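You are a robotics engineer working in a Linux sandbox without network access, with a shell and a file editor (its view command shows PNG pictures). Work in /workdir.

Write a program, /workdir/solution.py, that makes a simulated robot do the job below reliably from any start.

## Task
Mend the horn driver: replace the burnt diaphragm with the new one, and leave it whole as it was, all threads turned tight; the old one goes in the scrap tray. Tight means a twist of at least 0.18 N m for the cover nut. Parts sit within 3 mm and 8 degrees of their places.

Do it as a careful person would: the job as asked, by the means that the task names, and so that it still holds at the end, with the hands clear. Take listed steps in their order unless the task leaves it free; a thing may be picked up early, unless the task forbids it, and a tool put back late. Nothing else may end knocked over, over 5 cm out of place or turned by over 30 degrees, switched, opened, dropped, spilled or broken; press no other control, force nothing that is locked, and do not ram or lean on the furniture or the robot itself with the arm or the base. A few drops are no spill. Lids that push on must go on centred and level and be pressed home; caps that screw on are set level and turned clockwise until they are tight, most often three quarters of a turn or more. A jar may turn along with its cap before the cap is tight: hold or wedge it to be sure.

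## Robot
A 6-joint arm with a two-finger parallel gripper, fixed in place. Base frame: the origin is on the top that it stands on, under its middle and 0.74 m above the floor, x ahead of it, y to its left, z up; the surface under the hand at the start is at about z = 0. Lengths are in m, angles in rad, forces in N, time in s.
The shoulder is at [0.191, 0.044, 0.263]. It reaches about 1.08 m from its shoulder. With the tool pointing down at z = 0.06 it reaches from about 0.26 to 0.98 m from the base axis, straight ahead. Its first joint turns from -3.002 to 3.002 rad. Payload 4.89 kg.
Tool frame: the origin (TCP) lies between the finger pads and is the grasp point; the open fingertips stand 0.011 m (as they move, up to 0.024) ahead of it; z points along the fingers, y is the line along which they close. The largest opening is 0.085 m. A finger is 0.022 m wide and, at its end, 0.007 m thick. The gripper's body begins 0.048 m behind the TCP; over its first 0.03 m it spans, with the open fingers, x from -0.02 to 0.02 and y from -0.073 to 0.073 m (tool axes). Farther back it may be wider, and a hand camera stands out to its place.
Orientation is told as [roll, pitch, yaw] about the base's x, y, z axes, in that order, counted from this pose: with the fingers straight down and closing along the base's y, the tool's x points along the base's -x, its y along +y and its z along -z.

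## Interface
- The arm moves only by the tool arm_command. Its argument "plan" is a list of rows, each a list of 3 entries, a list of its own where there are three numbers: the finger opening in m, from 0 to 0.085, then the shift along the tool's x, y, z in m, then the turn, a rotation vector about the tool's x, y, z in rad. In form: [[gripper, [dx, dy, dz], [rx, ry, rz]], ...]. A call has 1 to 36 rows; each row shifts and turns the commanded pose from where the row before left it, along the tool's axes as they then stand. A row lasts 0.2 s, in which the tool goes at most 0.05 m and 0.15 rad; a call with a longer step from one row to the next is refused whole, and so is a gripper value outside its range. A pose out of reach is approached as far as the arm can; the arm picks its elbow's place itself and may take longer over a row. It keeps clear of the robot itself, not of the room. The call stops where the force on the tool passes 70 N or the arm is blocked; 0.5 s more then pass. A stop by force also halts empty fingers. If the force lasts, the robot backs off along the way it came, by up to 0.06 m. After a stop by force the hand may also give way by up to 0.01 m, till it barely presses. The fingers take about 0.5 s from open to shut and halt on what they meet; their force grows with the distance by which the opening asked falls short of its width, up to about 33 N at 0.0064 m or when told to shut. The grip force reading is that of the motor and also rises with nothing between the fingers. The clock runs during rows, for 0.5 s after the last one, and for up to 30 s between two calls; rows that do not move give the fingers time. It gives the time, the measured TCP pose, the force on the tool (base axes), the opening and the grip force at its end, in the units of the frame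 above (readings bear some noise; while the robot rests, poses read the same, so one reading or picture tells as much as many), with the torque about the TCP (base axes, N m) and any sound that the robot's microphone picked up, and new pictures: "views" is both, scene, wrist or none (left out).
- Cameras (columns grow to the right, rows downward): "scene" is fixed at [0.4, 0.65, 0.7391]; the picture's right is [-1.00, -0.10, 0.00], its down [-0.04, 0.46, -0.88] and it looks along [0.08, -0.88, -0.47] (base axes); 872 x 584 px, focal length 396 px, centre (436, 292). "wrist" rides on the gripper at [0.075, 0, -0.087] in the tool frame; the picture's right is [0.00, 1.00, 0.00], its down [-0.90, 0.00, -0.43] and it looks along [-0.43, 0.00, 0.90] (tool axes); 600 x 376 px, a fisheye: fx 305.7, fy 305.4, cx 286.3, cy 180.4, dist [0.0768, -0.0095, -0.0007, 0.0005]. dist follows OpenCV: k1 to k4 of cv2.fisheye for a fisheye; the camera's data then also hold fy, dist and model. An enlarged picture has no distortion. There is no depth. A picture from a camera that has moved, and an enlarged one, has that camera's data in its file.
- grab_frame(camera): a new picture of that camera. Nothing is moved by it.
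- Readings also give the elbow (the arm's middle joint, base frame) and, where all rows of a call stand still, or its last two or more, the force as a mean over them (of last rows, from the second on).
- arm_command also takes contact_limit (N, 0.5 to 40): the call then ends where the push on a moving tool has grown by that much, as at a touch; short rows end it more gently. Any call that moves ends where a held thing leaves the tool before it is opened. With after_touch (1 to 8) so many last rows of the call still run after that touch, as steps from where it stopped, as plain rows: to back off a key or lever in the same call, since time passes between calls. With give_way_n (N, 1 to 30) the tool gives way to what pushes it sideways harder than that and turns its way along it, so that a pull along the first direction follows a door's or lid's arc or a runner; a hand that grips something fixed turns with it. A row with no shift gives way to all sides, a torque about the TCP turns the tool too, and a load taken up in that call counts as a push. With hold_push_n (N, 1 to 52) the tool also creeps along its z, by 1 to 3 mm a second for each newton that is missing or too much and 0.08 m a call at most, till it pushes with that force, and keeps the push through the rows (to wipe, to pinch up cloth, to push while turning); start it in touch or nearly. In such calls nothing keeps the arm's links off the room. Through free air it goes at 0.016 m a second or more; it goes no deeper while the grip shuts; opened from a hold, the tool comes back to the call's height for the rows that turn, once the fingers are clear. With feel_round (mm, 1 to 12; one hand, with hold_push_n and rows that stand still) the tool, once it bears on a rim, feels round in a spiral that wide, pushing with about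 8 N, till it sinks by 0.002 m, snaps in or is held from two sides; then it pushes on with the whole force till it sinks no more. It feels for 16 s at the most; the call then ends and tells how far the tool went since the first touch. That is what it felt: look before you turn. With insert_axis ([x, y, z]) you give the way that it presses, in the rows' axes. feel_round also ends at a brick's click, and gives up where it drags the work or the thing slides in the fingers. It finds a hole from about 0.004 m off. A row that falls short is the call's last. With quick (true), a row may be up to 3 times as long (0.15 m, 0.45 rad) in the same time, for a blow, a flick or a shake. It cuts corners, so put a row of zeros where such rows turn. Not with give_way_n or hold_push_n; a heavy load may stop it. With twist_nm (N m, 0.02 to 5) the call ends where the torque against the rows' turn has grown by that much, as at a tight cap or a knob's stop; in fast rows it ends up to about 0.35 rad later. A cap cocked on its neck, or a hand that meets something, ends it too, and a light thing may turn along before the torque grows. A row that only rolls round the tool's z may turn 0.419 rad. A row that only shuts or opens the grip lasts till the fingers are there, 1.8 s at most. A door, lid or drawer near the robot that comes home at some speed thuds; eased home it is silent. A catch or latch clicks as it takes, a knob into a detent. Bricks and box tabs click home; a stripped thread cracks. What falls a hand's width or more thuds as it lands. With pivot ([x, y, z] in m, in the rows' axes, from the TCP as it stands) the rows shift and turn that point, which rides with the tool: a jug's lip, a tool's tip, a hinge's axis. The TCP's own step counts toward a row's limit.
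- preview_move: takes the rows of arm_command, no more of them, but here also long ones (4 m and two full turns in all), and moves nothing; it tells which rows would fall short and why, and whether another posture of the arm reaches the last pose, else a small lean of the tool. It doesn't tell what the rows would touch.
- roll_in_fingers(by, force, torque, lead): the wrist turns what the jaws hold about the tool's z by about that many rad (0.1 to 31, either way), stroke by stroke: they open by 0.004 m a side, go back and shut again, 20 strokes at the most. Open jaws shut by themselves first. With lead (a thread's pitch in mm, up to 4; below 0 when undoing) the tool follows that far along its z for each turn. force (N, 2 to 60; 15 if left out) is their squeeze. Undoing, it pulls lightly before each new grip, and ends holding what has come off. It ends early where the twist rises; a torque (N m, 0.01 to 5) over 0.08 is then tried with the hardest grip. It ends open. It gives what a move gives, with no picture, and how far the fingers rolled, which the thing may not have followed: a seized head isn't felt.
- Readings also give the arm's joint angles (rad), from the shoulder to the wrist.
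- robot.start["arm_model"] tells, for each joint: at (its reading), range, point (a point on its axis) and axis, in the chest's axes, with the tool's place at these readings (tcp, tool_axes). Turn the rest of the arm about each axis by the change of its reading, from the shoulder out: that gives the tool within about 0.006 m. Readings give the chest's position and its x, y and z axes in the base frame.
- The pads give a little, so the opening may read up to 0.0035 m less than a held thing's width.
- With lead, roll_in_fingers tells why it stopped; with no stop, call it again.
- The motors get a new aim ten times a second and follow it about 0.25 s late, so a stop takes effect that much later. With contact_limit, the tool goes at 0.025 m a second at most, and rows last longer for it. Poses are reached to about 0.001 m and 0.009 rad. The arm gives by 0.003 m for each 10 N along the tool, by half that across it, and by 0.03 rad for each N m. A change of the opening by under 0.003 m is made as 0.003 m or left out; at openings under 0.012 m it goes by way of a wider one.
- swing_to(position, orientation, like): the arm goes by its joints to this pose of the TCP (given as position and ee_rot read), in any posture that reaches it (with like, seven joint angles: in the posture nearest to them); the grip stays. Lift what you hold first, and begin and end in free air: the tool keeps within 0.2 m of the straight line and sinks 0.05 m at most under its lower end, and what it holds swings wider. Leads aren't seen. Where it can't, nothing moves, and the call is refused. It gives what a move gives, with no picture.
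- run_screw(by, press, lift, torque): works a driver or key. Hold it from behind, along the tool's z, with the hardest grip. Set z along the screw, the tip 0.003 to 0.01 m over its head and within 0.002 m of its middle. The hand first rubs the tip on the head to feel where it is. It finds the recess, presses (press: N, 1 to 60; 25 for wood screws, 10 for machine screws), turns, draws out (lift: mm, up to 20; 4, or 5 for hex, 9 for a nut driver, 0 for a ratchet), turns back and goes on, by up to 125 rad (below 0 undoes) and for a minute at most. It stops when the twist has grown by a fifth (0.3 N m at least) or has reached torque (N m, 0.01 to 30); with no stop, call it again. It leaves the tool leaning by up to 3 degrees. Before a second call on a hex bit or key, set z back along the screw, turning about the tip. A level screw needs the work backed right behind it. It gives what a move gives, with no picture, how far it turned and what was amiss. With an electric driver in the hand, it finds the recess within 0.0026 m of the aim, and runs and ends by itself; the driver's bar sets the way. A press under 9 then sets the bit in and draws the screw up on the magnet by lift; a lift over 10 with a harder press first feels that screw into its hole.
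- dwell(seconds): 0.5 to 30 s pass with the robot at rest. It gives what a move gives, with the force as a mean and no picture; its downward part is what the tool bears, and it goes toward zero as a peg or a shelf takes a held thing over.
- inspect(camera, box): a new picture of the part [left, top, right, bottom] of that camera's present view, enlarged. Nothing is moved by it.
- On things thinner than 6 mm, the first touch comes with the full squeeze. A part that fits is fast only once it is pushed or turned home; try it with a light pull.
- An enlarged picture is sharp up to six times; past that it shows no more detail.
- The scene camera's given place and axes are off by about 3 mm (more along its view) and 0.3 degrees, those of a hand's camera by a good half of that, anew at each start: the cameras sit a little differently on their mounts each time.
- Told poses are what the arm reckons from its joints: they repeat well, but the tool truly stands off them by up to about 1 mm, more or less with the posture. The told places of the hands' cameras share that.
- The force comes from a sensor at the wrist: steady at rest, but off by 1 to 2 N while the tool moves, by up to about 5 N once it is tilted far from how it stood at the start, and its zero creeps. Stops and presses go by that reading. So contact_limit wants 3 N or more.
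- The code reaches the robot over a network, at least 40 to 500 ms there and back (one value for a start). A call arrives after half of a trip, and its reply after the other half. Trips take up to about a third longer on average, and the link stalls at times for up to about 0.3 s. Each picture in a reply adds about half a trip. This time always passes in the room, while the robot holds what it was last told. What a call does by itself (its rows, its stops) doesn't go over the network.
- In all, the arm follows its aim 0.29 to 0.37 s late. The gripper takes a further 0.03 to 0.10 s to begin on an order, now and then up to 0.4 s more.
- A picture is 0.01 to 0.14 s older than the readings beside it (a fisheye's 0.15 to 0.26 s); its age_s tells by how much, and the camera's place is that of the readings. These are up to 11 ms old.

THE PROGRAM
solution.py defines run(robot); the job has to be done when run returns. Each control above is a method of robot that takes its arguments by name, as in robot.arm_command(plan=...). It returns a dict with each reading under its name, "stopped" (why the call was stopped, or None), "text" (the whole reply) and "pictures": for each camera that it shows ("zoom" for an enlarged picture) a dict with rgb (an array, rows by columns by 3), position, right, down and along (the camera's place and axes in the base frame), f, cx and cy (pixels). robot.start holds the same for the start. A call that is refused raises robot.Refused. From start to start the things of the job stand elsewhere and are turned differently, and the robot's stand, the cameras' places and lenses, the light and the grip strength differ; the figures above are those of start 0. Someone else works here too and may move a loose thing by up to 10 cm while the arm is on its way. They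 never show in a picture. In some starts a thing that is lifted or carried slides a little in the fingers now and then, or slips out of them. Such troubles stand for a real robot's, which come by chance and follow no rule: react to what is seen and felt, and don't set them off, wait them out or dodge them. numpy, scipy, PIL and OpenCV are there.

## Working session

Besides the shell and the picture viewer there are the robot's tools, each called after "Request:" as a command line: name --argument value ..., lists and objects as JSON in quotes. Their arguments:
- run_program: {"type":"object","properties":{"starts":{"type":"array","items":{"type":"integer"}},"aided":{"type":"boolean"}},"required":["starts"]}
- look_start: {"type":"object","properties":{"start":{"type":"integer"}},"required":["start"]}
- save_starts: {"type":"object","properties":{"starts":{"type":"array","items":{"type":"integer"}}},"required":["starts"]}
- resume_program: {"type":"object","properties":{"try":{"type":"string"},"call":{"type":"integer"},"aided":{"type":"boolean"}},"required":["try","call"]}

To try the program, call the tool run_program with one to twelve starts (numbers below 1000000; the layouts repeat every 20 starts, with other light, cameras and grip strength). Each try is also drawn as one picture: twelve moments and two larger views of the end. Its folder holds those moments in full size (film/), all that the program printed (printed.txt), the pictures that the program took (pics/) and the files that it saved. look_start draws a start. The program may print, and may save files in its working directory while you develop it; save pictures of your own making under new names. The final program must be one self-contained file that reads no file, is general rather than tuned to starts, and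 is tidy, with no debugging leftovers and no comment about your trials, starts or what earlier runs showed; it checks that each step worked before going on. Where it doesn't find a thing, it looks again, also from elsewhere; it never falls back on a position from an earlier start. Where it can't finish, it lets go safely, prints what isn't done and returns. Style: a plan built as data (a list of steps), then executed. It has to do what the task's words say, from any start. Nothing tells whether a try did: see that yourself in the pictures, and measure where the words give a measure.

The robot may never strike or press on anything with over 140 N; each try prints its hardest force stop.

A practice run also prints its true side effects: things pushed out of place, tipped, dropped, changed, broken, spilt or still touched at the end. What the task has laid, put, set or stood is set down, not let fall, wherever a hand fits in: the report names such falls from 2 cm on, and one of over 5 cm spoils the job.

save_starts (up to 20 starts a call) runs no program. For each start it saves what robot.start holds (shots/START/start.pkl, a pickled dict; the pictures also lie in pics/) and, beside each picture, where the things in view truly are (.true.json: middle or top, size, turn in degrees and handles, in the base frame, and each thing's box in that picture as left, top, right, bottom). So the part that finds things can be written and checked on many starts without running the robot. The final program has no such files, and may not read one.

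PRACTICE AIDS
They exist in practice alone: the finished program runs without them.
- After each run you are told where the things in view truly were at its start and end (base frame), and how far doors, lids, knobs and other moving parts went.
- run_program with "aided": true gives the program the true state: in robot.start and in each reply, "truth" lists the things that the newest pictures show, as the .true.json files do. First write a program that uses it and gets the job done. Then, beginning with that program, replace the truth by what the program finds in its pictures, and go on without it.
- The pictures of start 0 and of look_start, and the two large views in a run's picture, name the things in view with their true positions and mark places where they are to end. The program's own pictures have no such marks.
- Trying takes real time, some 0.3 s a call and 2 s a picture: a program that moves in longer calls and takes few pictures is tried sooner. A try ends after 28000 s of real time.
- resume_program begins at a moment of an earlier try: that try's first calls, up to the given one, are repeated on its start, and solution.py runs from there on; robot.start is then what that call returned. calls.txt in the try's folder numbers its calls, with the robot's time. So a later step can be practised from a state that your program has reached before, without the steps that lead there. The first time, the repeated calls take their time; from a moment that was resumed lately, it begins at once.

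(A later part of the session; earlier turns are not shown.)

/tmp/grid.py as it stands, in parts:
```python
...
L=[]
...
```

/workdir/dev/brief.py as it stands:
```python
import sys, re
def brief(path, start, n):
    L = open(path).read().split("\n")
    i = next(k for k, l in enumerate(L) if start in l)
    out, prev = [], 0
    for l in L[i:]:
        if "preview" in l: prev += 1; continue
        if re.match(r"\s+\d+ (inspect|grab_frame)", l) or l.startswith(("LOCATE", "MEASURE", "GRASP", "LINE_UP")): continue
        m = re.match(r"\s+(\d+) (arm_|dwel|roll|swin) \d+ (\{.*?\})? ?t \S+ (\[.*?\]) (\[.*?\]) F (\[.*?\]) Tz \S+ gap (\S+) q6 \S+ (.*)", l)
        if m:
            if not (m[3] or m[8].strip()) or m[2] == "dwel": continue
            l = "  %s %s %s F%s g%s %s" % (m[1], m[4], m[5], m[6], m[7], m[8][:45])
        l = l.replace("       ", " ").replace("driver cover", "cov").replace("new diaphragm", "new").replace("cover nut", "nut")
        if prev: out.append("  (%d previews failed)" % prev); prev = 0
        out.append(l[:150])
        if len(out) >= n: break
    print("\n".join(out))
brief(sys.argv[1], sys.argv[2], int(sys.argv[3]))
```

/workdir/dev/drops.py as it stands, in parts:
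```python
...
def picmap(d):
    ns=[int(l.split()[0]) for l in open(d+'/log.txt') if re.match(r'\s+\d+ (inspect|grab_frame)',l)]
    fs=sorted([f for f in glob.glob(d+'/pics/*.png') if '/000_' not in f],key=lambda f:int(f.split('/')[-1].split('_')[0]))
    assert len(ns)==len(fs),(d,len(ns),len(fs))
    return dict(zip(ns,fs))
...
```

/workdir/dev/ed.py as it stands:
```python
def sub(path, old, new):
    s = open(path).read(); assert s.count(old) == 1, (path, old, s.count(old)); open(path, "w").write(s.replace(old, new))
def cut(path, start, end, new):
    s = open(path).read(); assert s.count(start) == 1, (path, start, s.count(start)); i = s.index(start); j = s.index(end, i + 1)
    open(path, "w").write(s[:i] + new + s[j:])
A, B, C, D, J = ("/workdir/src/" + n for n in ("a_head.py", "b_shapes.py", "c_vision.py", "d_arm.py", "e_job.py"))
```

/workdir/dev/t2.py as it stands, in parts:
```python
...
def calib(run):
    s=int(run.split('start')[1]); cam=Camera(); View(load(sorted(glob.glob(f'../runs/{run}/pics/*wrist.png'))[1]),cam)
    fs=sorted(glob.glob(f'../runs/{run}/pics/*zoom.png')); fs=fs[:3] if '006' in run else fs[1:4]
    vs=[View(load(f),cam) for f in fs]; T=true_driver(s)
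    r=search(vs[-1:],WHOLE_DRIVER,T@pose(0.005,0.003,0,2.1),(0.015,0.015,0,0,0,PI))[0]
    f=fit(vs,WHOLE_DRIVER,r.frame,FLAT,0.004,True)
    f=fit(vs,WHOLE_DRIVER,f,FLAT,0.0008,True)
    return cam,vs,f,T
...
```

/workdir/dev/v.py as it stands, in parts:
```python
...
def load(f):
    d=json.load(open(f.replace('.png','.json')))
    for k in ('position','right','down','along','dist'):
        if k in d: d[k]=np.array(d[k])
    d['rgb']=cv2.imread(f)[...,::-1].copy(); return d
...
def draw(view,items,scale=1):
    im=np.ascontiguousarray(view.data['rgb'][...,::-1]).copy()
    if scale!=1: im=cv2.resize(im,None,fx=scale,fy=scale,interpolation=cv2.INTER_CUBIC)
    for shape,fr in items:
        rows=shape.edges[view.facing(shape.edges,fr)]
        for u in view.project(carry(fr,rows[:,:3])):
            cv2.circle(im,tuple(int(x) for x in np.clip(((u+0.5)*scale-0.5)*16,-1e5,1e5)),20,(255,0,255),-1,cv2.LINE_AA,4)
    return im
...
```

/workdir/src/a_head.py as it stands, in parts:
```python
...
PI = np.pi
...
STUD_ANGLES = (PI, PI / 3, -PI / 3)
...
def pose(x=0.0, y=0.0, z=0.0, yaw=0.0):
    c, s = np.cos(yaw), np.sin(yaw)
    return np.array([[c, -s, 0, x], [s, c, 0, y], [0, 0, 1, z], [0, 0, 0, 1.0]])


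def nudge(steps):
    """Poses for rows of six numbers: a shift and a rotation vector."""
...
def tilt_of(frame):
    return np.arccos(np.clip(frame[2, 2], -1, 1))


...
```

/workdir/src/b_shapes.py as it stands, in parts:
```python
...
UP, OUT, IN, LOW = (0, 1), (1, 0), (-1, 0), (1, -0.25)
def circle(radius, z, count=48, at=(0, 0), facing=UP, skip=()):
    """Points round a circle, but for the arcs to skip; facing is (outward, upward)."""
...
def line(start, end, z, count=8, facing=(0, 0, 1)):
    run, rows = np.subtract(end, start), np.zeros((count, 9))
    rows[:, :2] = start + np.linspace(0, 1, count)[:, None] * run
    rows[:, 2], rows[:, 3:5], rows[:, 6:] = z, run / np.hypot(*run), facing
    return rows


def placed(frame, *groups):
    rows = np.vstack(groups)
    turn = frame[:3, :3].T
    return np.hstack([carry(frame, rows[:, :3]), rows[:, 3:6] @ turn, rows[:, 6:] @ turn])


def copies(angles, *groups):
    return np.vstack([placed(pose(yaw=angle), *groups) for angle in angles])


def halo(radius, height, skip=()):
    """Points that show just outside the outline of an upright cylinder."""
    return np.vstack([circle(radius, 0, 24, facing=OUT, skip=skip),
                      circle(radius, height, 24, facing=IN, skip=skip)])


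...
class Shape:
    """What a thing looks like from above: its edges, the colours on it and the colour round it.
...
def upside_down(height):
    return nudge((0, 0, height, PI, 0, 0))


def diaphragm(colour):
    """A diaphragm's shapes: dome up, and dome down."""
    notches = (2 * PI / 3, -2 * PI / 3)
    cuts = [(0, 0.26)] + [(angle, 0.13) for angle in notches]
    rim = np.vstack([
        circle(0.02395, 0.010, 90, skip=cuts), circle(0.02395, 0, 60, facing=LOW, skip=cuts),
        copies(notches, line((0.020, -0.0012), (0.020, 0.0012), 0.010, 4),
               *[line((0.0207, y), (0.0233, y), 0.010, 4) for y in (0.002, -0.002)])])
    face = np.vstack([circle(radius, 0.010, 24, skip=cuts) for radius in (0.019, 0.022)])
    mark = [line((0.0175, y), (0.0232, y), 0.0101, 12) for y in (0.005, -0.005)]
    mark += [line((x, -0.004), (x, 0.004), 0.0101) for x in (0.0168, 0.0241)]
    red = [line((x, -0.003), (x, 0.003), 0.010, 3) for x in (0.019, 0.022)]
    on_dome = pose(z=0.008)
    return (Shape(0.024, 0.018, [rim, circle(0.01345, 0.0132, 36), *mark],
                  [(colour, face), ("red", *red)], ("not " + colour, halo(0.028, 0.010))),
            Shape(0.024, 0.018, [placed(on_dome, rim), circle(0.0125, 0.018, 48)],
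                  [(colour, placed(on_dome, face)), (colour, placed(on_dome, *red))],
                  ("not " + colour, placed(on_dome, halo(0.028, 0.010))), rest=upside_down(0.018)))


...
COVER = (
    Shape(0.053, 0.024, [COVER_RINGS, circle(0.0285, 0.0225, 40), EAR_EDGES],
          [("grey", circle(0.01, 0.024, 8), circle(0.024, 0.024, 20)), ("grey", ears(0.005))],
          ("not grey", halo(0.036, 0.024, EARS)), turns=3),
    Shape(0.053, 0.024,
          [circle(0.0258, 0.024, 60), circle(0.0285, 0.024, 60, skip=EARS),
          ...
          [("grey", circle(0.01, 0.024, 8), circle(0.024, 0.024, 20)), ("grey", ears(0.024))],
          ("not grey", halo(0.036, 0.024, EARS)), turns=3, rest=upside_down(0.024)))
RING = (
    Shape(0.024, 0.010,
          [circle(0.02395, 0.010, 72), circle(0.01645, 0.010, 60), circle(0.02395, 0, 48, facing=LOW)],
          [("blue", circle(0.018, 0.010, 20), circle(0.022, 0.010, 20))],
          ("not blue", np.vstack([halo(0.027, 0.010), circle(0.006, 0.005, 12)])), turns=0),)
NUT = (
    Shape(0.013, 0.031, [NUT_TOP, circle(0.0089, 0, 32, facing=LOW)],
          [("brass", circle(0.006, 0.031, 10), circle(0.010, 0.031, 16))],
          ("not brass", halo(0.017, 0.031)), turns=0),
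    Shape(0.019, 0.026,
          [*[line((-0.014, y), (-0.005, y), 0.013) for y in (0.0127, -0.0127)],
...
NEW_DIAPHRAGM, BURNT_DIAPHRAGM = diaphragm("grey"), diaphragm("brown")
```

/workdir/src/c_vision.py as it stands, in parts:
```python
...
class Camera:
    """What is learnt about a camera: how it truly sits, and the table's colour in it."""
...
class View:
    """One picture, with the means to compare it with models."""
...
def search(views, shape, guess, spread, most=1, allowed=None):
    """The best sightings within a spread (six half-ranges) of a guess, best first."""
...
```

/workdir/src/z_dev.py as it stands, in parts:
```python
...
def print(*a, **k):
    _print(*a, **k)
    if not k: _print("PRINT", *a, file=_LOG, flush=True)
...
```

```bash
cd /workdir; for s in 42 45; do echo "#### $s"; python3 dev/brief.py runs/019_start$s/log.txt "===== flip new" 400 | grep -v "search.* e0\.[0-4]\|MOVED\|^PICK\|^LOWER\|^RELEASE\|^FREE\|^RUMM\|rest height" | sed 's/stopped in.*//' | head -52; done
```

```text
#### 42
===== flip new 375.1
   -> (0.5609 -0.4822 0.0230 yaw -95.4 tilt 0.0)
 track new (0.5595 -0.4817 0.0006 yaw -95.4 tilt 0.3) e0.82 b0.95 a1.00 TRUE [0.559, -0.481] foot 0.0 yaw -95.0 tilt 0
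   -> True (0.5595 -0.4816 0.0000 yaw -95.4 tilt 0.0)
INJECT flip new
   -> (0.5665 -0.4716 0.0234 yaw 54.6 tilt 49.8)
  132 [0.5665, -0.4717, 0.0233] [-0.003, -0.869, -2.185] F[2.7, 1.5, 0.7] g0.0581 
PRINT flip new: the new is not between the fingers
LET_GO
 search new (0.6147 -0.4179 0.0005 yaw -95.5 tilt 1.1) e0.90 b0.99 a1.00 TRUE [0.614, -0.417] foot 0.0 yaw -96.0 tilt 0
 search new (0.6145 -0.4180 0.0107 yaw 144.5 tilt 178.9) e0.84 b0.95 a1.00 TRUE [0.614, -0.417] foot 0.0 yaw -96.0 tilt 0
   -> True (0.6147 -0.4180 0.0000 yaw -95.6 tilt 0.0)
 search new (0.6149 -0.4179 0.0001 yaw -95.7 tilt 1.3) e0.89 b0.98 a1.00 TRUE [0.614, -0.417] foot 0.0 yaw -96.0 tilt 0
 search new (0.6148 -0.4177 0.0102 yaw 144.2 tilt 178.3) e0.83 b0.97 a1.00 TRUE [0.614, -0.417] foot 0.0 yaw -96.0 tilt 0
   -> True (0.6148 -0.4178 0.0000 yaw -95.7 tilt 0.0)
INJECT flip new
   -> (0.6136 -0.4300 0.0234 yaw -95.7 tilt 49.8)
  150 [0.6133, -0.4302, 0.0235] [-0.006, -0.869, 1.478] F[-0.2, -0.1, 0.4] g0.0581 
  152 [0.6131, -0.4304, 0.0473] [-0.006, -0.869, 1.478] F[-0.6, 0.3, -0.1] g0.0476 
  (4 previews failed)
   -> (0.4900 -0.5300 0.0168 yaw 25.0 tilt 60.3)
  159 [0.5001, -0.5252, 0.0252] [0.019, 1.223, 0.457] F[2.9, 3.5, 1.0] g0.0476 
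===== right new 474.9
 search new (0.5060 -0.5222 0.0084 yaw 30.9 tilt 1.7) e0.70 b0.50 a1.00 TRUE [0.506, -0.522] foot 0.0 yaw -149.0 tilt 180
 search new (0.5058 -0.5222 0.0182 yaw 30.9 tilt 177.9) e0.92 b1.00 a1.00 TRUE [0.506, -0.522] foot 0.0 yaw -149.0 tilt 180
   -> True (0.5058 -0.5222 0.0182 yaw 30.9 tilt 177.9)
   -> (0.5182 -0.5220 0.0281 yaw 0.4 tilt 49.8)
  170 [0.5183, -0.5217, 0.0277] [0.012, -0.871, -3.136] F[1.6, 2.8, 1.0] g0.0585 
  172 [0.5187, -0.5216, 0.0522] [0.012, -0.871, -3.136] F[1.0, 2.3, 0.7] g0.0476 
   -> (0.4900 -0.5300 0.0203 yaw -17.3 tilt 58.2)
  176 [0.503, -0.523, 0.0269] [0.0, 1.213, 0.525] F[3.5, 3.2, 1.7] g0.0476 
 search new (0.5037 -0.5205 -0.0009 yaw 7.9 tilt 1.9) e0.90 b0.99 a1.00 TRUE [0.503, -0.52] foot 0.0 yaw 8.0 tilt 0
 search new (0.5032 -0.5206 0.0097 yaw 128.1 tilt 178.0) e0.83 b0.99 a1.00 TRUE [0.503, -0.52] foot 0.0 yaw 8.0 tilt 0
   -> True (0.5032 -0.5205 0.0000 yaw 7.8 tilt 0.0)
===== flip cover 539.8
   -> (0.3795 -0.2300 0.0295 yaw 44.6 tilt 0.0)
 track cov (0.3797 -0.2297 -0.0001 yaw 44.6 tilt 0.1) e0.68 b1.00 a1.00 TRUE [0.372, -0.236] foot 0.0 yaw 45.0 tilt 0
   -> True (0.3797 -0.2297 0.0000 yaw 44.6 tilt 0.0)
INJECT flip cover
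   -> (0.3710 -0.2382 0.0238 yaw -135.4 tilt 49.8)
  190 [0.3712, -0.2379, 0.0241] [0.0, -0.869, 0.777] F[0.1, -1.4, -0.1] g0.0666 
  192 [0.371, -0.2379, 0.0481] [0.0, -0.869, 0.777] F[0.5, -1.2, -1.2] g0.0568 
  (1 previews failed)
   -> (0.3500 -0.2200 0.0240 yaw -165.7 tilt 60.3)
  196 [0.356, -0.2184, 0.0353] [0.004, 1.216, 0.258] F[2.8, 3.5, 2.4] g0.0568 
===== right cover 588.9
 search cov (0.3512 -0.2196 0.0237 yaw 74.8 tilt 179.2) e0.74 b0.99 a1.00 TRUE [0.361, -0.216] foot 0.0 yaw 15.0 tilt 180
   -> True (0.3512 -0.2196 0.0237 yaw -165.2 tilt 179.2)
   -> (0.3613 -0.2170 0.0237 yaw 14.2 tilt 40.1)
  207 [0.361, -0.2166, 0.0241] [0.014, -0.703, -2.896] F[1.2, 1.6, 1.1] g0.0673 
  209 [0.3613, -0.2168, 0.0471] [0.012, -0.702, -2.894] F[1.4, 1.2, 0.4] g0.0568 
   -> (0.3800 -0.1900 0.0290 yaw 43.6 tilt 69.5)
#### 45
===== flip new 350.1
   -> (0.5224 -0.3701 0.0230 yaw 27.0 tilt 0.0)
 track new (0.5198 -0.3721 0.0006 yaw -152.9 tilt 0.1) e0.91 b0.95 a1.00 TRUE [0.519, -0.372] foot 0.0 yaw -153.0 tilt 0
   -> True (0.5196 -0.3722 0.0000 yaw -152.9 tilt 0.0)
INJECT flip new
   -> (0.5093 -0.3716 0.0246 yaw 177.1 tilt 40.1)
  140 [0.5094, -0.372, 0.0243] [0.003, -0.695, -0.059] F[0.2, -0.3, -0.3] g0.058 
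PRINT flip new: the new is not between the fingers
LET_GO
 search new (0.5677 -0.3448 -0.0006 yaw -158.2 tilt 1.4) e0.91 b0.96 a1.00 TRUE [0.567, -0.345] foot 0.0 yaw -158.0 tilt 0
 search new (0.5674 -0.3448 0.0096 yaw -38.7 tilt 178.5) e0.84 b0.88 a1.00 TRUE [0.567, -0.345] foot 0.0 yaw -158.0 tilt 0
   -> True (0.5673 -0.3448 0.0000 yaw -158.3 tilt 0.0)
 track driver magnet (0.6001 -0.2400 0.0000 yaw 94.4 tilt 0.0) e0.51 b0.33 a0.46 TRUE [0.6, -0.24] foot 0.0 yaw -270.0 tilt 0
 track driver magnet (0.6002 -0.2398 0.0000 yaw 90.4 tilt 0.0) e0.51 b0.33 a0.46 TRUE [0.6, -0.24] foot 0.0 yaw -270.0 tilt 0
 search new (0.5675 -0.3451 -0.0006 yaw -158.2 tilt 1.2) e0.92 b0.96 a1.00 TRUE [0.567, -0.345] foot 0.0 yaw -158.0 tilt 0
 search new (0.5673 -0.3450 0.0092 yaw 81.8 tilt 177.9) e0.84 b0.92 a1.00 TRUE [0.567, -0.345] foot 0.0 yaw -158.0 tilt 0
   -> True (0.5672 -0.3449 0.0000 yaw -158.2 tilt 0.0)
INJECT flip new
   -> (0.5570 -0.3435 0.0246 yaw 171.8 tilt 40.1)
  161 [0.5569, -0.3432, 0.0245] [0.003, -0.7, -0.148] F[0.3, 0.1, -0.4] g0.058 
  163 [0.5567, -0.3436, 0.0483] [0.003, -0.7, -0.148] F[0.2, 0.0, -1.0] g0.0475 
  (6 previews failed)
   -> (0.6000 -0.3900 0.0198 yaw -38.0 tilt 70.0)
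  172 [0.6089, -0.3863, 0.0275] [-0.024, 1.217, 0.352] F[3.1, 0.3, -3.8] g0.0475 
===== right new 430.7
 search new (0.6215 -0.3820 0.0079 yaw -24.5 tilt 0.7) e0.71 b0.50 a1.00 TRUE [0.621, -0.382] foot 0.0 yaw -205.0 tilt 180
 search new (0.6214 -0.3819 0.0178 yaw -24.6 tilt 178.5) e0.94 b1.00 a1.00 TRUE [0.621, -0.382] foot 0.0 yaw -205.0 tilt 180
   -> True (0.6214 -0.3819 0.0178 yaw -24.6 tilt 178.5)
   -> (0.6122 -0.3777 0.0288 yaw 155.4 tilt 40.1)
  182 [0.6125, -0.3779, 0.0291] [-0.004, -0.7, -0.424] F[0.9, 0.7, -1.1] g0.058 
  184 [0.6129, -0.3779, 0.0533] [-0.004, -0.7, -0.433] F[0.4, 0.5, -1.7] g0.048 
  (1 previews failed)
   -> (0.6300 -0.0500 0.0216 yaw 154.1 tilt 71.4)
  189 [0.6424, -0.056, 0.0275] [0.017, 1.222, -0.408] F[3.7, -2.4, -0.8] g0.048 
 search new (0.6334 -0.0525 -0.0001 yaw 154.1 tilt 1.3) e0.91 b0.98 a1.00 TRUE [0.633, -0.052] foot 0.0 yaw -206.0 tilt 0
 search new (0.6332 -0.0525 0.0099 yaw -85.8 tilt 178.5) e0.85 b0.95 a1.00 TRUE [0.633, -0.052] foot 0.0 yaw -206.0 tilt 0
   -> True (0.6332 -0.0525 0.0000 yaw 154.2 tilt 0.0)
===== flip cover 483.3
   -> (0.4310 -0.2104 0.0295 yaw 90.4 tilt 0.0)
 track cov (0.4310 -0.2102 -0.0002 yaw 90.4 tilt 0.1) e0.82 b1.00 a1.00 TRUE [0.43, -0.22] foot 0.0 yaw -270.0 tilt 0
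   -> True (0.4310 -0.2101 0.0000 yaw 90.4 tilt 0.0)
INJECT flip cover
  (1 previews failed)
   -> (0.4244 -0.2063 0.0275 yaw 150.4 tilt 28.6)
  203 [0.4246, -0.207, 0.027] [0.0, -0.499, -0.517] F[0.1, 0.4, -1.9] g0.0673 
  205 [0.4245, -0.2066, 0.0512] [0.0, -0.499, -0.517] F[0.3, 0.8, -2.5] g0.0568 
   -> (0.4300 -0.2000 0.0279 yaw 115.5 tilt 81.4)
  208 [0.4338, -0.1983, 0.0358] [-0.009, 1.217, 0.52] F[3.4, 0.8, -4.6] g0.0568 
===== right cover 524.1
   -> False (0.4299 -0.2000 0.0291 yaw 115.5 tilt 81.6)
 track driver magnet (0.6002 -0.2403 0.0000 yaw 90.3 tilt 0.0) e0.94 b1.00 a0.88 TRUE [0.6, -0.24] foot 0.0 yaw -270.0 tilt 0
   -> False (0.4299 -0.2000 0.0291 yaw 115.5 tilt 81.6)
```

```bash
cd /workdir; cat dev/drops.py | head -40; cat /tmp/grid.py; grep -n "===== right" runs/019_start4[25]/log.txt runs/019_start59/log.txt; ls runs/019_start45/pics | head -5; ls runs/019_start45/pics | wc -l
```

```text
import json,glob,re
def picmap(d):
    ns=[int(l.split()[0]) for l in open(d+'/log.txt') if re.match(r'\s+\d+ (inspect|grab_frame)',l)]
    fs=sorted([f for f in glob.glob(d+'/pics/*.png') if '/000_' not in f],key=lambda f:int(f.split('/')[-1].split('_')[0]))
    assert len(ns)==len(fs),(d,len(ns),len(fs))
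    return dict(zip(ns,fs))
def drops(pat='/workdir/runs/015_start*'):
    out={}
    for d in sorted(glob.glob(pat)):
        L=[json.loads(l[5:]) for l in open(d+'/log.txt') if l.startswith('DROP {')]
        if not L: continue
        m=picmap(d)
        for j in L:
            j['wide'],j['zoom']=m[j['wide']],m[j['zoom']]
            out.setdefault((d[-2:],j['name'],tuple(j['hand'])),[]).append(j)
    return out
if __name__=='__main__':
    print(' '.join(v[0]['zoom'] for k,v in drops().items() if v[0]['truth']['tilt']>5))
import sys,cv2,numpy as np
out=sys.argv[1];n=int(sys.argv[2]);w=int(sys.argv[3]);fs=sys.argv[4:]
L=[]
for f in fs:
    im=cv2.imread(f);h=int(w*float(__import__("os").environ.get("AR",0.67)))
    s=min(w/im.shape[1],h/im.shape[0]);im=cv2.resize(im,None,fx=s,fy=s,interpolation=cv2.INTER_AREA if s<1 else cv2.INTER_CUBIC)
    c=np.zeros((h,w,3),np.uint8);c[:im.shape[0],:im.shape[1]]=im[:h,:w]
    cv2.putText(c,'/'.join(f.split('/')[-3:])[-40:],(3,14),0,0.45,(0,255,255),1);L.append(c)
while len(L)%n:L.append(np.zeros_like(L[0]))
cv2.imwrite(out,np.vstack([np.hstack(L[i:i+n]) for i in range(0,len(L),n)]))
runs/019_start42/log.txt:275:===== right new diaphragm 474.9
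runs/019_start42/log.txt:339:===== right cover 588.9
runs/019_start45/log.txt:289:===== right new diaphragm 430.7
runs/019_start45/log.txt:353:===== right cover 524.1
runs/019_start59/log.txt:260:===== right new diaphragm 438.7
000_scene.json
000_scene.png
000_wrist.json
000_wrist.png
007_wrist.json
1270
```

```bash
cd /workdir; cat dev/v.py; cat dev/t9.py; for s in 42 45; do python3 dev/brief.py runs/019_start$s/log.txt "===== right cover" 400 | grep "TRUE\|RELEASE" | sed 's/.*TRUE//' | uniq | head -20; done
```

```text
import json,glob,pickle,time,sys
exec(''.join(open('/workdir/src/'+f).read() for f in ('a_head.py','b_shapes.py','c_vision.py')))
np.set_printoptions(precision=4,suppress=True,linewidth=200)
def load(f):
    d=json.load(open(f.replace('.png','.json')))
    for k in ('position','right','down','along','dist'):
        if k in d: d[k]=np.array(d[k])
    d['rgb']=cv2.imread(f)[...,::-1].copy(); return d
def truths(s):
    d={}
    for c in ('scene','wrist'):
        for t in json.load(open(f'/workdir/shots/{s}/pics/000_{c}.true.json'))['things']: d.setdefault(t['name'],t)
    return d
def true_driver(s):
    t=truths(s%20)['driver cover']; Y=np.radians(t['yaw']+90); c=np.array(t['centre'][:2])-0.01*unit(Y); return pose(*c,0,Y+PI)
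def draw(view,items,scale=1):
    im=np.ascontiguousarray(view.data['rgb'][...,::-1]).copy()
    if scale!=1: im=cv2.resize(im,None,fx=scale,fy=scale,interpolation=cv2.INTER_CUBIC)
    for shape,fr in items:
        rows=shape.edges[view.facing(shape.edges,fr)]
        for u in view.project(carry(fr,rows[:,:3])):
            cv2.circle(im,tuple(int(x) for x in np.clip(((u+0.5)*scale-0.5)*16,-1e5,1e5)),20,(255,0,255),-1,cv2.LINE_AA,4)
    return im
def show(s): 
    f=s.frame; return '(%.4f %.4f %.4f yaw %.1f tilt %.1f) e%.2f b%.2f a%.2f m%.2f'%(*f[:3,3],np.degrees(yaw_of(f)),np.degrees(tilt_of(f)),s.edges,s.body,s.around,s.merit)
def sheet(ims,out,n=3,w=600):
    L=[]
    h=max(int(i.shape[0]*w/i.shape[1]) for i in ims)
    for im in ims:
        im=cv2.resize(im,(w,int(im.shape[0]*w/im.shape[1])),interpolation=cv2.INTER_AREA); c=np.zeros((h,w,3),np.uint8); c[:im.shape[0]]=im; L.append(c)
    while len(L)%n: L.append(L[0]*0)
    cv2.imwrite(out,np.vstack([np.hstack(L[i:i+n]) for i in range(0,len(L),n)]))
import sys; sys.path.insert(0,'/workdir/dev')
from v import *
from drops import drops
from multiprocessing import Pool
cv2.setNumThreads(1)
SH={'nut':NUT,'cov':COVER,'cla':RING,'bur':BURNT_DIAPHRAGM,'new':NEW_DIAPHRAGM}
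def one(kv):
    k,v=kv; t=v[0]['truth']
    cam=Camera(); cam.mount=np.array(v[0]['mount'])
    views=[View(load(j['wide']),cam) for j in v]
    rng=np.random.default_rng(int(t['centre'][0]*1e3)%97)
    g=pose(*(t['centre'][:2]+rng.uniform(-0.06,0.06,2)),0.033)
    D=np.array(v[0]['driver'])
    tw=[(D@pose(*STUD_RADIUS*unit(a)))[:2,3] for a in STUD_ANGLES[int(k[1][-1]):]] if k[1][:3]=='nut' else []
    al=lambda P: np.linalg.norm(P[:,None]-(tw+[(9,9)]),axis=2).min(1)>0.02
    t0=time.time(); R=[]
    for i,sh in enumerate(SH[k[1][:3]]):
        R+=[(s,i) for s in search(views,sh,g,(0.1,0.1,0.036,0.9,0.9,PI),4,al)]
    R.sort(key=lambda r:-r[0].merit); s,i=R[0]; F=s.frame@s.shape.rest
    c=(F@pose(z=SH[k[1][:3]][0].height/2))[:3,3]; err=np.linalg.norm(c-t['centre'])
    ok=err<(0.013 if k[1]=='cover' else 0.006) and abs(np.degrees(tilt_of(F))-t['tilt']*(k[1]!='clamp ring' or t['tilt']<90))<12
    o=[r for r in R if r[1]!=i or np.linalg.norm(r[0].frame[:3,3]-s.frame[:3,3])>0.008]
    return '%s %s %-16s nv%d tilt %3d z %.3f | var%d err %.3f tilt %3.0f e%.2f b%.2f m%.2f next %.2f  %.0fs'%('ok ' if ok else 'BAD',k[0],k[1],len(v),t['tilt'],t['centre'][2],i,err,np.degrees(tilt_of(F)),s.edges,s.body,s.merit,o[0][0].merit if o else 0,time.time()-t0)
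if __name__=='__main__':
    with Pool(2) as p:
        for r in p.imap(one,[kv for kv in drops().items() if 'wrist' not in kv[1][0]['zoom']]): print(r)
 [0.361, -0.216] foot 0.0 yaw 15.0 tilt 180
RELEASE
 [0.435, -0.134] foot 0.0 yaw 45.0 tilt 180
RELEASE
 [0.458, -0.16] foot 0.0 yaw -195.0 tilt 180
RELEASE
 [0.473, -0.159] foot 0.0 yaw -64.0 tilt 180
RELEASE
 [0.335, -0.244] foot 0.0 yaw -32.0 tilt 180
RELEASE
 [0.439, -0.194] foot 0.0 yaw 31.0 tilt 180
RELEASE
 [0.424, -0.196] foot -0.039 yaw -164.0 tilt 100
 [0.466, -0.381] foot 0.0 yaw 45.0 tilt 0
 [0.424, -0.196] foot -0.039 yaw -164.0 tilt 100
 [0.466, -0.381] foot 0.0 yaw 45.0 tilt 0
 [0.424, -0.196] foot -0.039 yaw -164.0 tilt 100
 [0.466, -0.381] foot 0.0 yaw 45.0 tilt 0
 [0.424, -0.196] foot -0.039 yaw -164.0 tilt 100
 [0.466, -0.381] foot 0.0 yaw 45.0 tilt 0
 [0.423, -0.214] foot -0.039 yaw -132.0 tilt 100
 [0.6, -0.24] foot 0.0 yaw -270.0 tilt 0
 [0.423, -0.214] foot -0.039 yaw -132.0 tilt 100
 [0.6, -0.24] foot 0.0 yaw -270.0 tilt 0
 [0.423, -0.214] foot -0.039 yaw -132.0 tilt 100
 [0.6, -0.24] foot 0.0 yaw -270.0 tilt 0
 [0.423, -0.214] foot -0.039 yaw -132.0 tilt 100
 [0.6, -0.24] foot 0.0 yaw -270.0 tilt 0
 [0.423, -0.214] foot -0.039 yaw -132.0 tilt 100
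 [0.6, -0.24] foot 0.0 yaw -270.0 tilt 0
 [0.423, -0.214] foot -0.039 yaw -132.0 tilt 100
 [0.6, -0.24] foot 0.0 yaw -270.0 tilt 0
 [0.423, -0.214] foot -0.039 yaw -132.0 tilt 100
 [0.6, -0.24] foot 0.0 yaw -270.0 tilt 0
 [0.423, -0.214] foot -0.039 yaw -132.0 tilt 100
```

```bash
cd /workdir; python3 dev/brief.py runs/019_start42/log.txt "===== right cover" 400 | grep -A1 "^PICK\|^FREE" | grep -v "^--\|^PICK\|^FREE" | head -14; python3 - <<'E'
import sys,re; sys.path.insert(0,'dev')
from drops import picmap
out=[]
for d,key in (("runs/019_start45","===== right cover"),("runs/019_start59","===== right new"),("runs/019_start42","tilt 100"),("runs/018_start47","MEASURE cover")):
    m=picmap(d); L=open(d+"/log.txt").read().split("\n")
    i=[k for k,l in enumerate(L) if key in l]; i=i[-1] if "MEAS" in key else i[0]
    if key=="tilt 100": i-=8
    ns=[int(l.split()[0]) for l in L[i:i+14] if re.match(r"\s+\d+ inspect",l)]
    out+=[m[n] for n in ns[-2:]]
print(" ".join(out)); open("/tmp/l.txt","w").write(" ".join(out))
E
AR=0.8 python3 /tmp/grid.py /tmp/g.png 4 400 $(cat /tmp/l.txt)
```

```text
   -> (0.3613 -0.2170 0.0237 yaw 14.2 tilt 40.1)
   -> (0.3800 -0.1900 0.0290 yaw 43.6 tilt 69.5)
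   -> (0.4314 -0.1514 0.0234 yaw -75.0 tilt 40.1)
  (1 previews failed)
  (1 previews failed)
  (1 previews failed)
  (1 previews failed)
   -> (0.3600 -0.2300 0.0305 yaw 175.1 tilt 81.5)
   -> (0.3339 -0.2439 0.0238 yaw -31.8 tilt 28.6)
   -> (0.3800 -0.2300 0.0305 yaw 28.7 tilt 81.2)
  (2 previews failed)
  (1 previews failed)
runs/019_start45/pics/255_zoom.png runs/019_start45/pics/258_zoom.png runs/019_start59/pics/198_zoom.png runs/019_start59/pics/201_zoom.png runs/019_start42/pics/384_zoom.png runs/019_start42/pics/387_zoom.png runs/018_start47/pics/206_zoom.png runs/018_start47/pics/209_zoom.png
```

View /tmp/g.png

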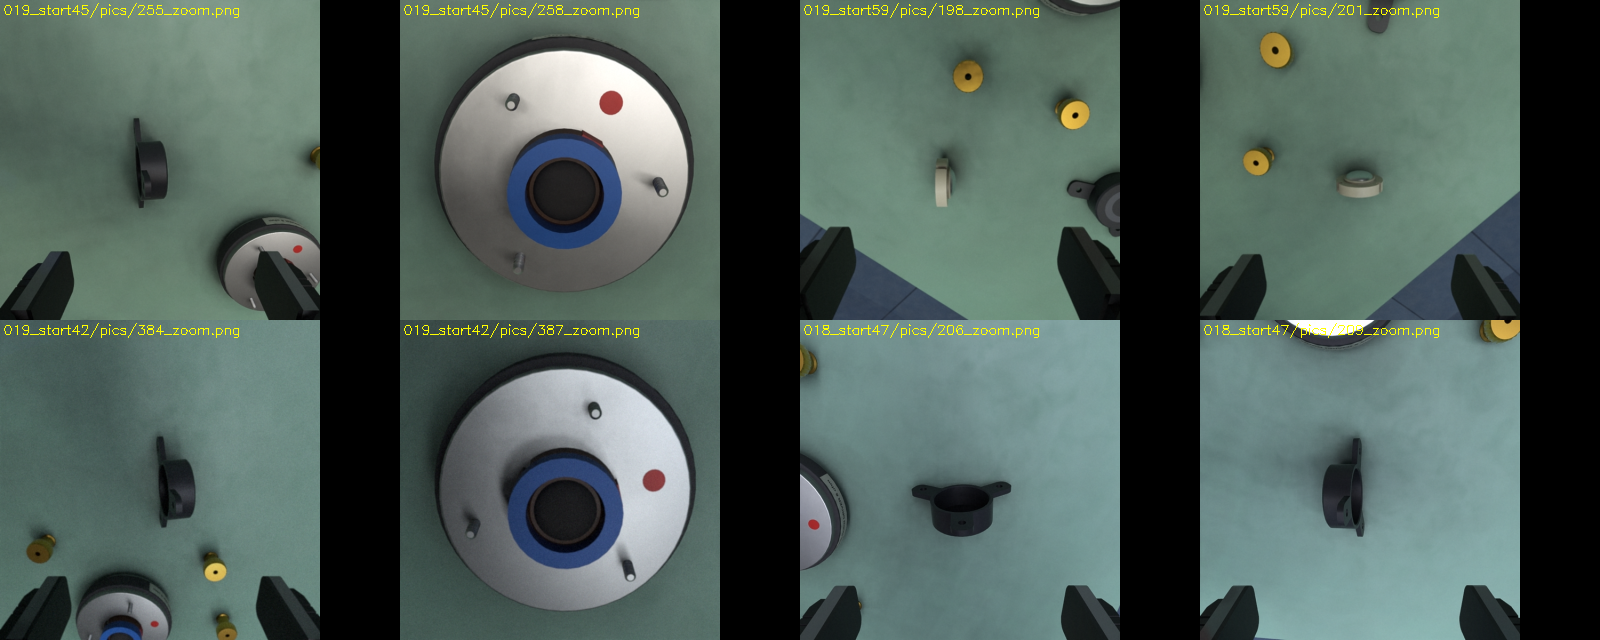

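```bash
cd /workdir; python3 - <<'E'
import sys; sys.path.insert(0, "dev")
from ed import *
sub(B, '''def diaphragm(colour):
    """A diaphragm's shapes: dome up, and dome down."""
''', '''def on_its_side(colour, rims, *edges):
    """The shape of a round part that has fallen over; rims are (radius, z), from the foot up."""
    (radius, height), widest = rims[-1], max(rims)[0]
    rest = nudge((height / 2, 0, widest, 0, -PI / 2, 0))
    walls = [circle(0.8 * size, 0.7 * z + 0.15 * height, 24, facing=OUT) for size, z in rims]
    beside = [circle(widest + 0.006, 0.75 * height, 24, facing=OUT, skip=[(0, 1.0)]),
              *[circle(0.7 * radius, z, 12, facing=OUT) for z in (-0.01, height + 0.01)]]
    edges = placed(rest, *[circle(size, z, 48, facing=OUT) for size, z in rims], *edges)
    return Shape(widest + 0.006, 2 * widest, [edges], [(colour, placed(rest, *walls))],
                 ("not " + colour, placed(rest, *beside)), rest=rest)


def diaphragm(colour):
    """A diaphragm's shapes: dome up, dome down, and on its rim."""
''')
sub(B, """placed(on_dome, halo(0.028, 0.010))), rest=upside_down(0.018)))
""", """placed(on_dome, halo(0.028, 0.010))), rest=upside_down(0.018)),
            on_its_side(colour, [(0.024, 0), (0.024, 0.010)]))
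""")
sub(B, """turns=3, rest=upside_down(0.024)))
""", """turns=3, rest=upside_down(0.024)),
    on_its_side("grey", [(0.0285, 0), (0.0285, 0.0225)], copies(STUD_ANGLES, *[
        line((0.031, y), (0.046, y), z, 6, (0, y, 0)) for y in (0.009, -0.009) for z in (0, 0.005)])))
""")
sub(B, """circle(0.006, 0.005, 12)])), turns=0),)
""", """circle(0.006, 0.005, 12)])), turns=0),
    on_its_side("blue", [(0.024, 0), (0.024, 0.010)]))
""")
sub(B, """    Shape(0.013, 0.031,
          [circle(0.00282, 0.031, 24), circle(0.0089""", """    on_its_side("brass", [(0.0089, 0), (0.0125, 0.019), (0.0125, 0.031)]),
    Shape(0.013, 0.031,
          [circle(0.00282, 0.031, 24), circle(0.0089""")
E
cat > dev/t10.py <<'E'
import sys,re; sys.path.insert(0,'/workdir/dev')
from v import *
from drops import picmap
from multiprocessing import Pool
cv2.setNumThreads(1)
SH={'nut':NUT,'cov':COVER,'cla':RING,'bur':BURNT_DIAPHRAGM,'new':NEW_DIAPHRAGM}
def cases(pat):
    out=[]
    for d in sorted(glob.glob(pat)):
        L=open(d+'/log.txt').read().split('\n'); m=None; seen={}
        mount=[np.array(re.search(r'\[(.*?)\]',l)[1].split(),float)/1000 for l in L if l.startswith('mount')]
        for i,l in enumerate(L):
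            if not l.startswith('RUMMAGE'): continue
            m=m or picmap(d); ns=[]; T=[]; pos=None
            for k in L[i+1:i+60]:
                if k.startswith('   ->'): break
                if re.match(r'\s+\d+ inspect',k): ns.append(int(k.split()[0]))
                p=re.match(r'\s+\d+ arm_ .*? t \S+ \[(.*?)\]',k)
                if p: pos=np.array(p[1].split(','),float)
                t=re.search(r'search .*TRUE \[(.*?)\] foot (\S+) yaw \S+ tilt (\S+)',k)
                if t: T.append((*np.array(t[1].split(','),float),float(t[2]),float(t[3])))
            if len(ns)<2 or not T or pos is None: continue
            T=sorted(set(T)); key=(l,tuple(T),round(pos[0],1),round(pos[1],1))
            if key in seen: continue
            seen[key]=1
            out.append((d[-11:],l[8:].strip(),[m[n] for n in ns[-2:]],mount[0],pos,T))
    return out
def one(c):
    d,name,fs,mount,pos,T=c
    cam=Camera(); cam.mount=mount
    View(load(fs[0].rsplit('/',1)[0]+'/'+sorted(f.split('/')[-1] for f in glob.glob(fs[0].rsplit('/',1)[0]+'/*wrist.png'))[2]),cam)
    views=[View(load(f),cam) for f in fs]
    R=[]; t0=time.time()
    for i,sh in enumerate(SH[name[:3]]):
        R.append((search(views,sh,pose(*pos[:2],0.033),(0.105,0.105,0.036,0.9,0.9,PI),4)[0],i))
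    txt=[]
    for s,i in R:
        F=s.frame@s.shape.rest; c=(F@pose(z=SH[name[:3]][0].height/2))[:3,3]
        t=min(T,key=lambda t:np.hypot(*(c[:2]-t[:2])))
        txt.append('%s%d d%3.0f t%3.0f e%.2f b%.2f m%.2f'%('*' if s.sure and s.merit==max(r[0].merit for r in R if r[0].sure) else ' ',i,1000*np.hypot(*(c[:2]-t[:2])),np.degrees(tilt_of(F)),s.edges,s.body,s.merit))
    t=min(T,key=lambda t:np.hypot(*(pos[:2]-t[:2])))
    if len(sys.argv)>2 and 60<t[3]<120:
        s=R[2 if name[:3]!='cla' else 1][0]; cv2.imwrite('/tmp/ov_%s_%s.png'%(d,fs[0].split('/')[-1][:-4]),np.hstack([cv2.resize(draw(v,[(s.shape,s.frame)]),(600,600))[150:450,150:450] for v in views]))
    return '%s %-5s T%3d off%3.0f |%s'%(d.replace('_start','.'),name[:5],t[3],1000*np.abs(pos[:2]-t[:2]).max(),' |'.join(txt))
if __name__=='__main__':
    C=cases(sys.argv[1]); print(len(C))
    with Pool(2) as p:
        for r in p.imap(one,C): print(r,flush=True)
E
rm -f /tmp/ov_*; timeout 570 python3 dev/t10.py '/workdir/runs/01[789]_start*' 1 > /tmp/t10.txt; cat /tmp/t10.txt
```

```text
76
/017.1 nut 3 T 79 off  2 |*0 d  2 t  1 e0.96 b1.00 m1.59 | 1 d  1 t 79 e0.69 b1.00 m1.32 | 2 d  5 t 39 e0.53 b0.98 m1.12 | 3 d  3 t158 e0.40 b1.00 m1.02
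/017.1 nut 3 T 90 off 53 | 0 d  9 t 70 e0.44 b0.88 m0.96 |*1 d  1 t 90 e0.71 b0.98 m1.32 | 2 d  6 t 46 e0.47 b0.96 m1.06 | 3 d  2 t130 e0.28 b0.83 m0.82
018.42 burnt T 14 off 52 |*0 d  0 t 14 e0.73 b0.96 m1.34 | 1 d  2 t167 e0.54 b0.90 m1.12 | 2 d148 t109 e0.74 b0.10 m0.90
018.42 new d T  0 off 39 |*0 d  1 t  1 e0.90 b0.97 m1.51 | 1 d  1 t179 e0.82 b0.90 m1.40 | 2 d 74 t111 e0.57 b0.94 m1.10
018.42 nut 1 T  0 off 15 |*0 d  1 t  3 e0.93 b1.00 m1.56 | 1 d  1 t 37 e0.36 b1.00 m0.94 | 2 d  3 t 18 e0.63 b1.00 m1.19 | 3 d  2 t159 e0.32 b0.97 m0.93
018.42 nut 1 T  0 off 91 |*0 d  1 t  2 e0.88 b1.00 m1.50 | 1 d  1 t161 e0.32 b1.00 m0.90 | 2 d156 t120 e0.61 b0.00 m0.73 | 3 d197 t122 e0.73 b0.00 m0.86
018.42 nut 1 T180 off139 | 0 d 92 t 22 e0.46 b0.00 m0.59 | 1 d 95 t 41 e0.39 b0.00 m0.51 | 2 d 89 t 89 e0.52 b0.00 m0.64 | 3 d 97 t119 e0.52 b0.00 m0.64
018.42 nut 1 T  0 off132 |*0 d  8 t 24 e0.56 b1.00 m1.16 | 1 d 11 t 43 e0.50 b0.95 m1.04 | 2 d  7 t 49 e0.50 b1.00 m1.06 | 3 d  6 t129 e0.34 b0.73 m0.80
018.42 nut 1 T  0 off  7 |*0 d  1 t  2 e0.93 b1.00 m1.56 | 1 d  2 t 31 e0.45 b0.95 m1.00 | 2 d  2 t 16 e0.58 b0.89 m1.10 | 3 d  3 t161 e0.36 b0.96 m0.97
018.42 nut 3 T  0 off144 | 0 d 80 t 63 e0.61 b0.00 m0.74 | 1 d 72 t 40 e0.42 b0.00 m0.54 | 2 d 70 t113 e0.66 b0.00 m0.78 | 3 d 85 t119 e0.62 b0.00 m0.74
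018.42 nut 3 T  0 off 41 |*0 d  0 t  1 e0.93 b1.00 m1.56 | 1 d  4 t134 e0.48 b1.00 m1.06 | 2 d  2 t 17 e0.67 b0.96 m1.20 | 3 d  1 t179 e0.89 b1.00 m1.51
018.42 nut 3 T  0 off  5 |*0 d 74 t  1 e0.94 b1.00 m1.57 | 1 d  3 t 20 e0.49 b0.97 m1.06 | 2 d  4 t 17 e0.71 b0.99 m1.29 | 3 d  1 t180 e0.88 b1.00 m1.51
018.42 nut 3 T180 off  1 |*0 d  1 t  2 e0.92 b1.00 m1.54 | 1 d  3 t 21 e0.51 b1.00 m1.07 | 2 d  5 t 40 e0.66 b1.00 m1.21 | 3 d  1 t176 e0.84 b1.00 m1.47
018.42 nut 3 T 78 off 13 |*0 d  1 t  1 e0.89 b1.00 m1.51 | 1 d  1 t 79 e0.63 b1.00 m1.25 | 2 d  5 t 41 e0.41 b0.91 m0.97 | 3 d  4 t165 e0.40 b1.00 m1.02
018.42 nut 3 T  0 off  1 |*0 d  1 t  3 e0.91 b1.00 m1.54 | 1 d  1 t 80 e0.64 b1.00 m1.27 | 2 d  1 t 21 e0.57 b0.88 m1.09 | 3 d 77 t166 e0.40 b0.97 m1.01
018.42 nut 3 T  0 off 20 |*0 d  2 t  2 e0.91 b1.00 m1.53 | 1 d  1 t 78 e0.61 b1.00 m1.23 | 2 d  7 t 41 e0.65 b1.00 m1.22 | 3 d  7 t151 e0.41 b0.87 m0.96
018.42 nut 3 T  0 off 14 |*0 d  1 t  2 e0.92 b1.00 m1.55 | 1 d  1 t 80 e0.63 b1.00 m1.25 | 2 d  2 t 19 e0.64 b0.88 m1.14 | 3 d 77 t167 e0.39 b0.92 m0.97
018.42 nut 3 T  0 off 22 |*0 d  0 t  1 e0.89 b1.00 m1.51 | 1 d  1 t 79 e0.67 b1.00 m1.29 | 2 d  6 t 43 e0.66 b1.00 m1.23 | 3 d  6 t161 e0.41 b0.99 m1.01
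018.42 nut 3 T 78 off 14 |*0 d  1 t  2 e0.92 b1.00 m1.55 | 1 d  1 t 79 e0.64 b1.00 m1.26 | 2 d  1 t 36 e0.61 b1.00 m1.17 | 3 d  3 t172 e0.37 b1.00 m1.00
018.42 nut 3 T  0 off 11 |*0 d  1 t  3 e0.92 b1.00 m1.55 | 1 d  1 t 79 e0.61 b1.00 m1.24 | 2 d  4 t134 e0.50 b0.90 m1.06 | 3 d 76 t171 e0.38 b0.96 m0.98
018.42 nut 3 T  0 off 14 |*0 d  1 t  3 e0.94 b1.00 m1.56 | 1 d  1 t 91 e0.68 b1.00 m1.31 | 2 d  3 t 27 e0.58 b0.98 m1.12 | 3 d  5 t165 e0.39 b1.00 m1.01
018.45 nut 2 T  0 off 91 | 0 d  2 t  1 e0.82 b0.91 m1.36 | 1 d  1 t163 e0.63 b1.00 m1.21 | 2 d  2 t 18 e0.68 b1.00 m1.26 |*3 d  0 t179 e0.94 b0.98 m1.55
018.45 nut 2 T180 off 13 | 0 d  3 t 12 e0.67 b0.85 m1.22 | 1 d  1 t157 e0.52 b0.97 m1.10 | 2 d  3 t 16 e0.78 b0.99 m1.34 |*3 d  2 t178 e0.91 b1.00 m1.53
018.45 clamp T180 off 24 |*0 d  1 t  1 e0.96 b1.00 m1.59 | 1 d  5 t 21 e0.59 b0.74 m0.98
018.45 burnt T 11 off 67 |*0 d  0 t 10 e0.86 b0.96 m1.47 | 1 d  1 t171 e0.71 b0.90 m1.28 | 2 d  9 t128 e0.55 b0.99 m1.15
018.45 burnt T180 off 54 | 0 d  1 t  0 e0.63 b0.50 m1.01 |*1 d  1 t179 e0.85 b1.00 m1.48 | 2 d  2 t 24 e0.64 b1.00 m1.19
018.45 nut 2 T  0 off 71 |*0 d  1 t  1 e0.95 b1.00 m1.58 | 1 d  5 t 36 e0.50 b0.90 m1.03 | 2 d  1 t 22 e0.80 b1.00 m1.35 | 3 d  2 t148 e0.42 b0.97 m1.03
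018.47 cover T  6 off 79 |*0 d 10 t  6 e0.80 b1.00 m1.35 | 1 d  8 t142 e0.44 b1.00 m0.94 | 2 d 36 t115 e0.54 b1.00 m1.06
018.47 cover T180 off 83 | 0 d  9 t  4 e0.52 b0.87 m1.08 |*1 d  9 t179 e0.92 b1.00 m1.54 | 2 d156 t 76 e0.39 b1.00 m0.95
018.47 cover T100 off 16 | 0 d  2 t 52 e0.19 b0.73 m0.67 | 1 d  8 t132 e0.30 b0.71 m0.78 |*2 d  3 t101 e0.51 b0.89 m1.04
018.47 cover T100 off173 | 0 d212 t 55 e0.24 b0.94 m0.77 | 1 d191 t136 e0.31 b0.79 m0.79 | 2 d215 t 98 e0.43 b1.00 m1.00
018.50 clamp T  0 off 47 |*0 d  1 t  4 e0.96 b1.00 m1.58 | 1 d  1 t164 e0.83 b0.95 m1.37
018.51 clamp T180 off 22 |*0 d  0 t  0 e0.96 b1.00 m1.59 | 1 d 59 t 69 e0.68 b0.00 m0.81
018.51 clamp T135 off 32 |*0 d  0 t 45 e0.92 b1.00 m1.53 | 1 d  0 t 45 e0.83 b1.00 m1.41
018.51 nut 1 T  0 off 59 |*0 d  0 t  0 e0.95 b1.00 m1.57 | 1 d  2 t 33 e0.51 b0.97 m1.06 | 2 d  2 t 26 e0.73 b1.00 m1.30 | 3 d  1 t160 e0.40 b1.00 m1.02
018.54 cover T  0 off 34 |*0 d  9 t  0 e0.70 b1.00 m1.21 | 1 d 10 t177 e0.45 b0.97 m0.94 | 2 d 46 t 78 e0.37 b1.00 m0.91
018.54 clamp T  0 off 60 |*0 d  2 t  0 e0.95 b1.00 m1.58 | 1 d  3 t 27 e0.63 b0.90 m1.15
018.55 nut 3 T  0 off  2 |*0 d  1 t  1 e0.95 b1.00 m1.58 | 1 d 98 t 44 e0.48 b1.00 m1.05 | 2 d 97 t 35 e0.80 b1.00 m1.35 | 3 d101 t149 e0.46 b0.83 m0.99
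018.55 new d T  0 off 21 |*0 d  0 t  1 e0.92 b0.98 m1.53 | 1 d  0 t178 e0.84 b0.98 m1.46 | 2 d  0 t179 e0.84 b0.84 m1.33
018.55 cover T  0 off 66 |*0 d 10 t  1 e0.82 b1.00 m1.44 | 1 d 11 t159 e0.48 b0.94 m1.07 | 2 d115 t 37 e0.50 b0.80 m0.95
018.58 nut 2 T  0 off 40 |*0 d  2 t  0 e0.91 b1.00 m1.53 | 1 d  4 t 46 e0.39 b0.94 m0.92 | 2 d  2 t 27 e0.52 b0.86 m1.04 | 3 d  1 t172 e0.40 b0.97 m1.01
018.58 clamp T 58 off 62 | 0 d 39 t 53 e0.61 b0.00 m0.74 |*1 d  2 t122 e0.74 b1.00 m1.35
019.42 new d T  0 off 64 |*0 d  1 t  1 e0.90 b0.99 m1.52 | 1 d  1 t179 e0.84 b0.98 m1.46 | 2 d  5 t140 e0.61 b0.89 m1.11
019.42 new d T  0 off  1 |*0 d  1 t  1 e0.89 b0.98 m1.51 | 1 d  1 t178 e0.83 b0.94 m1.43 | 2 d  4 t148 e0.62 b1.00 m1.15
019.42 new d T180 off 16 | 0 d  0 t  2 e0.70 b0.50 m1.07 |*1 d  0 t178 e0.92 b1.00 m1.55 | 2 d  3 t 23 e0.72 b0.98 m1.26
019.42 new d T  0 off 13 |*0 d  1 t  2 e0.90 b0.99 m1.52 | 1 d  1 t178 e0.83 b0.99 m1.44 | 2 d  4 t150 e0.71 b1.00 m1.24
019.42 cover T180 off 10 | 0 d 13 t 13 e0.36 b0.97 m0.97 |*1 d 10 t179 e0.74 b0.99 m1.36 | 2 d 14 t 23 e0.63 b0.90 m1.09
019.42 cover T180 off 56 | 0 d  9 t 32 e0.35 b0.98 m0.96 |*1 d 10 t179 e0.80 b1.00 m1.42 | 2 d 15 t 41 e0.42 b1.00 m0.94
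019.42 cover T180 off  8 | 0 d 10 t 21 e0.34 b0.99 m0.96 |*1 d 10 t179 e0.73 b0.99 m1.35 | 2 d  6 t 20 e0.51 b0.89 m0.99
019.42 cover T180 off 50 | 0 d  9 t 29 e0.38 b0.98 m1.00 |*1 d 11 t179 e0.77 b0.99 m1.39 | 2 d  3 t 42 e0.43 b1.00 m0.95
019.42 cover T180 off 10 | 0 d 10 t 20 e0.35 b0.96 m0.96 |*1 d 11 t179 e0.72 b0.97 m1.33 | 2 d 10 t 25 e0.49 b0.88 m0.94
019.42 cover T180 off 52 | 0 d 10 t 29 e0.40 b1.00 m1.03 |*1 d 10 t179 e0.78 b1.00 m1.41 | 2 d  8 t 45 e0.43 b1.00 m0.94
019.42 cover T180 off  9 | 0 d 10 t 24 e0.31 b0.97 m0.92 |*1 d 10 t179 e0.74 b0.98 m1.36 | 2 d  9 t 25 e0.52 b0.82 m0.93
019.42 cover T180 off 26 | 0 d 11 t 16 e0.31 b0.97 m0.91 |*1 d  9 t180 e0.66 b0.98 m1.27 | 2 d  9 t 31 e0.41 b1.00 m0.93
019.42 cover T180 off 59 | 0 d  9 t 18 e0.35 b0.99 m0.97 |*1 d 10 t180 e0.77 b0.99 m1.39 | 2 d 10 t 31 e0.49 b0.91 m0.96
019.42 cover T100 off 14 | 0 d126 t 51 e0.35 b0.61 m0.74 | 1 d120 t128 e0.33 b0.86 m0.84 | 2 d 10 t 96 e0.37 b1.00 m0.99
019.42 cover T100 off186 | 0 d158 t 61 e0.17 b1.00 m0.76 | 1 d158 t132 e0.25 b0.83 m0.74 | 2 d210 t 83 e0.44 b1.00 m1.00
019.45 new d T  0 off 47 |*0 d  1 t  1 e0.91 b0.96 m1.51 | 1 d  1 t179 e0.84 b0.92 m1.43 | 2 d148 t129 e0.77 b1.00 m1.28
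```

```bash
cd /workdir; ls /tmp/ov_*; AR=0.5 python3 /tmp/grid.py /tmp/g.png 2 700 /tmp/ov_018_start47* /tmp/ov_019*
```

```text
/tmp/ov_018_start42_627_zoom.png
/tmp/ov_018_start42_705_zoom.png
/tmp/ov_018_start47_206_zoom.png
/tmp/ov_018_start47_212_zoom.png
/tmp/ov_019_start42_381_zoom.png
/tmp/ov_019_start42_388_zoom.png
```

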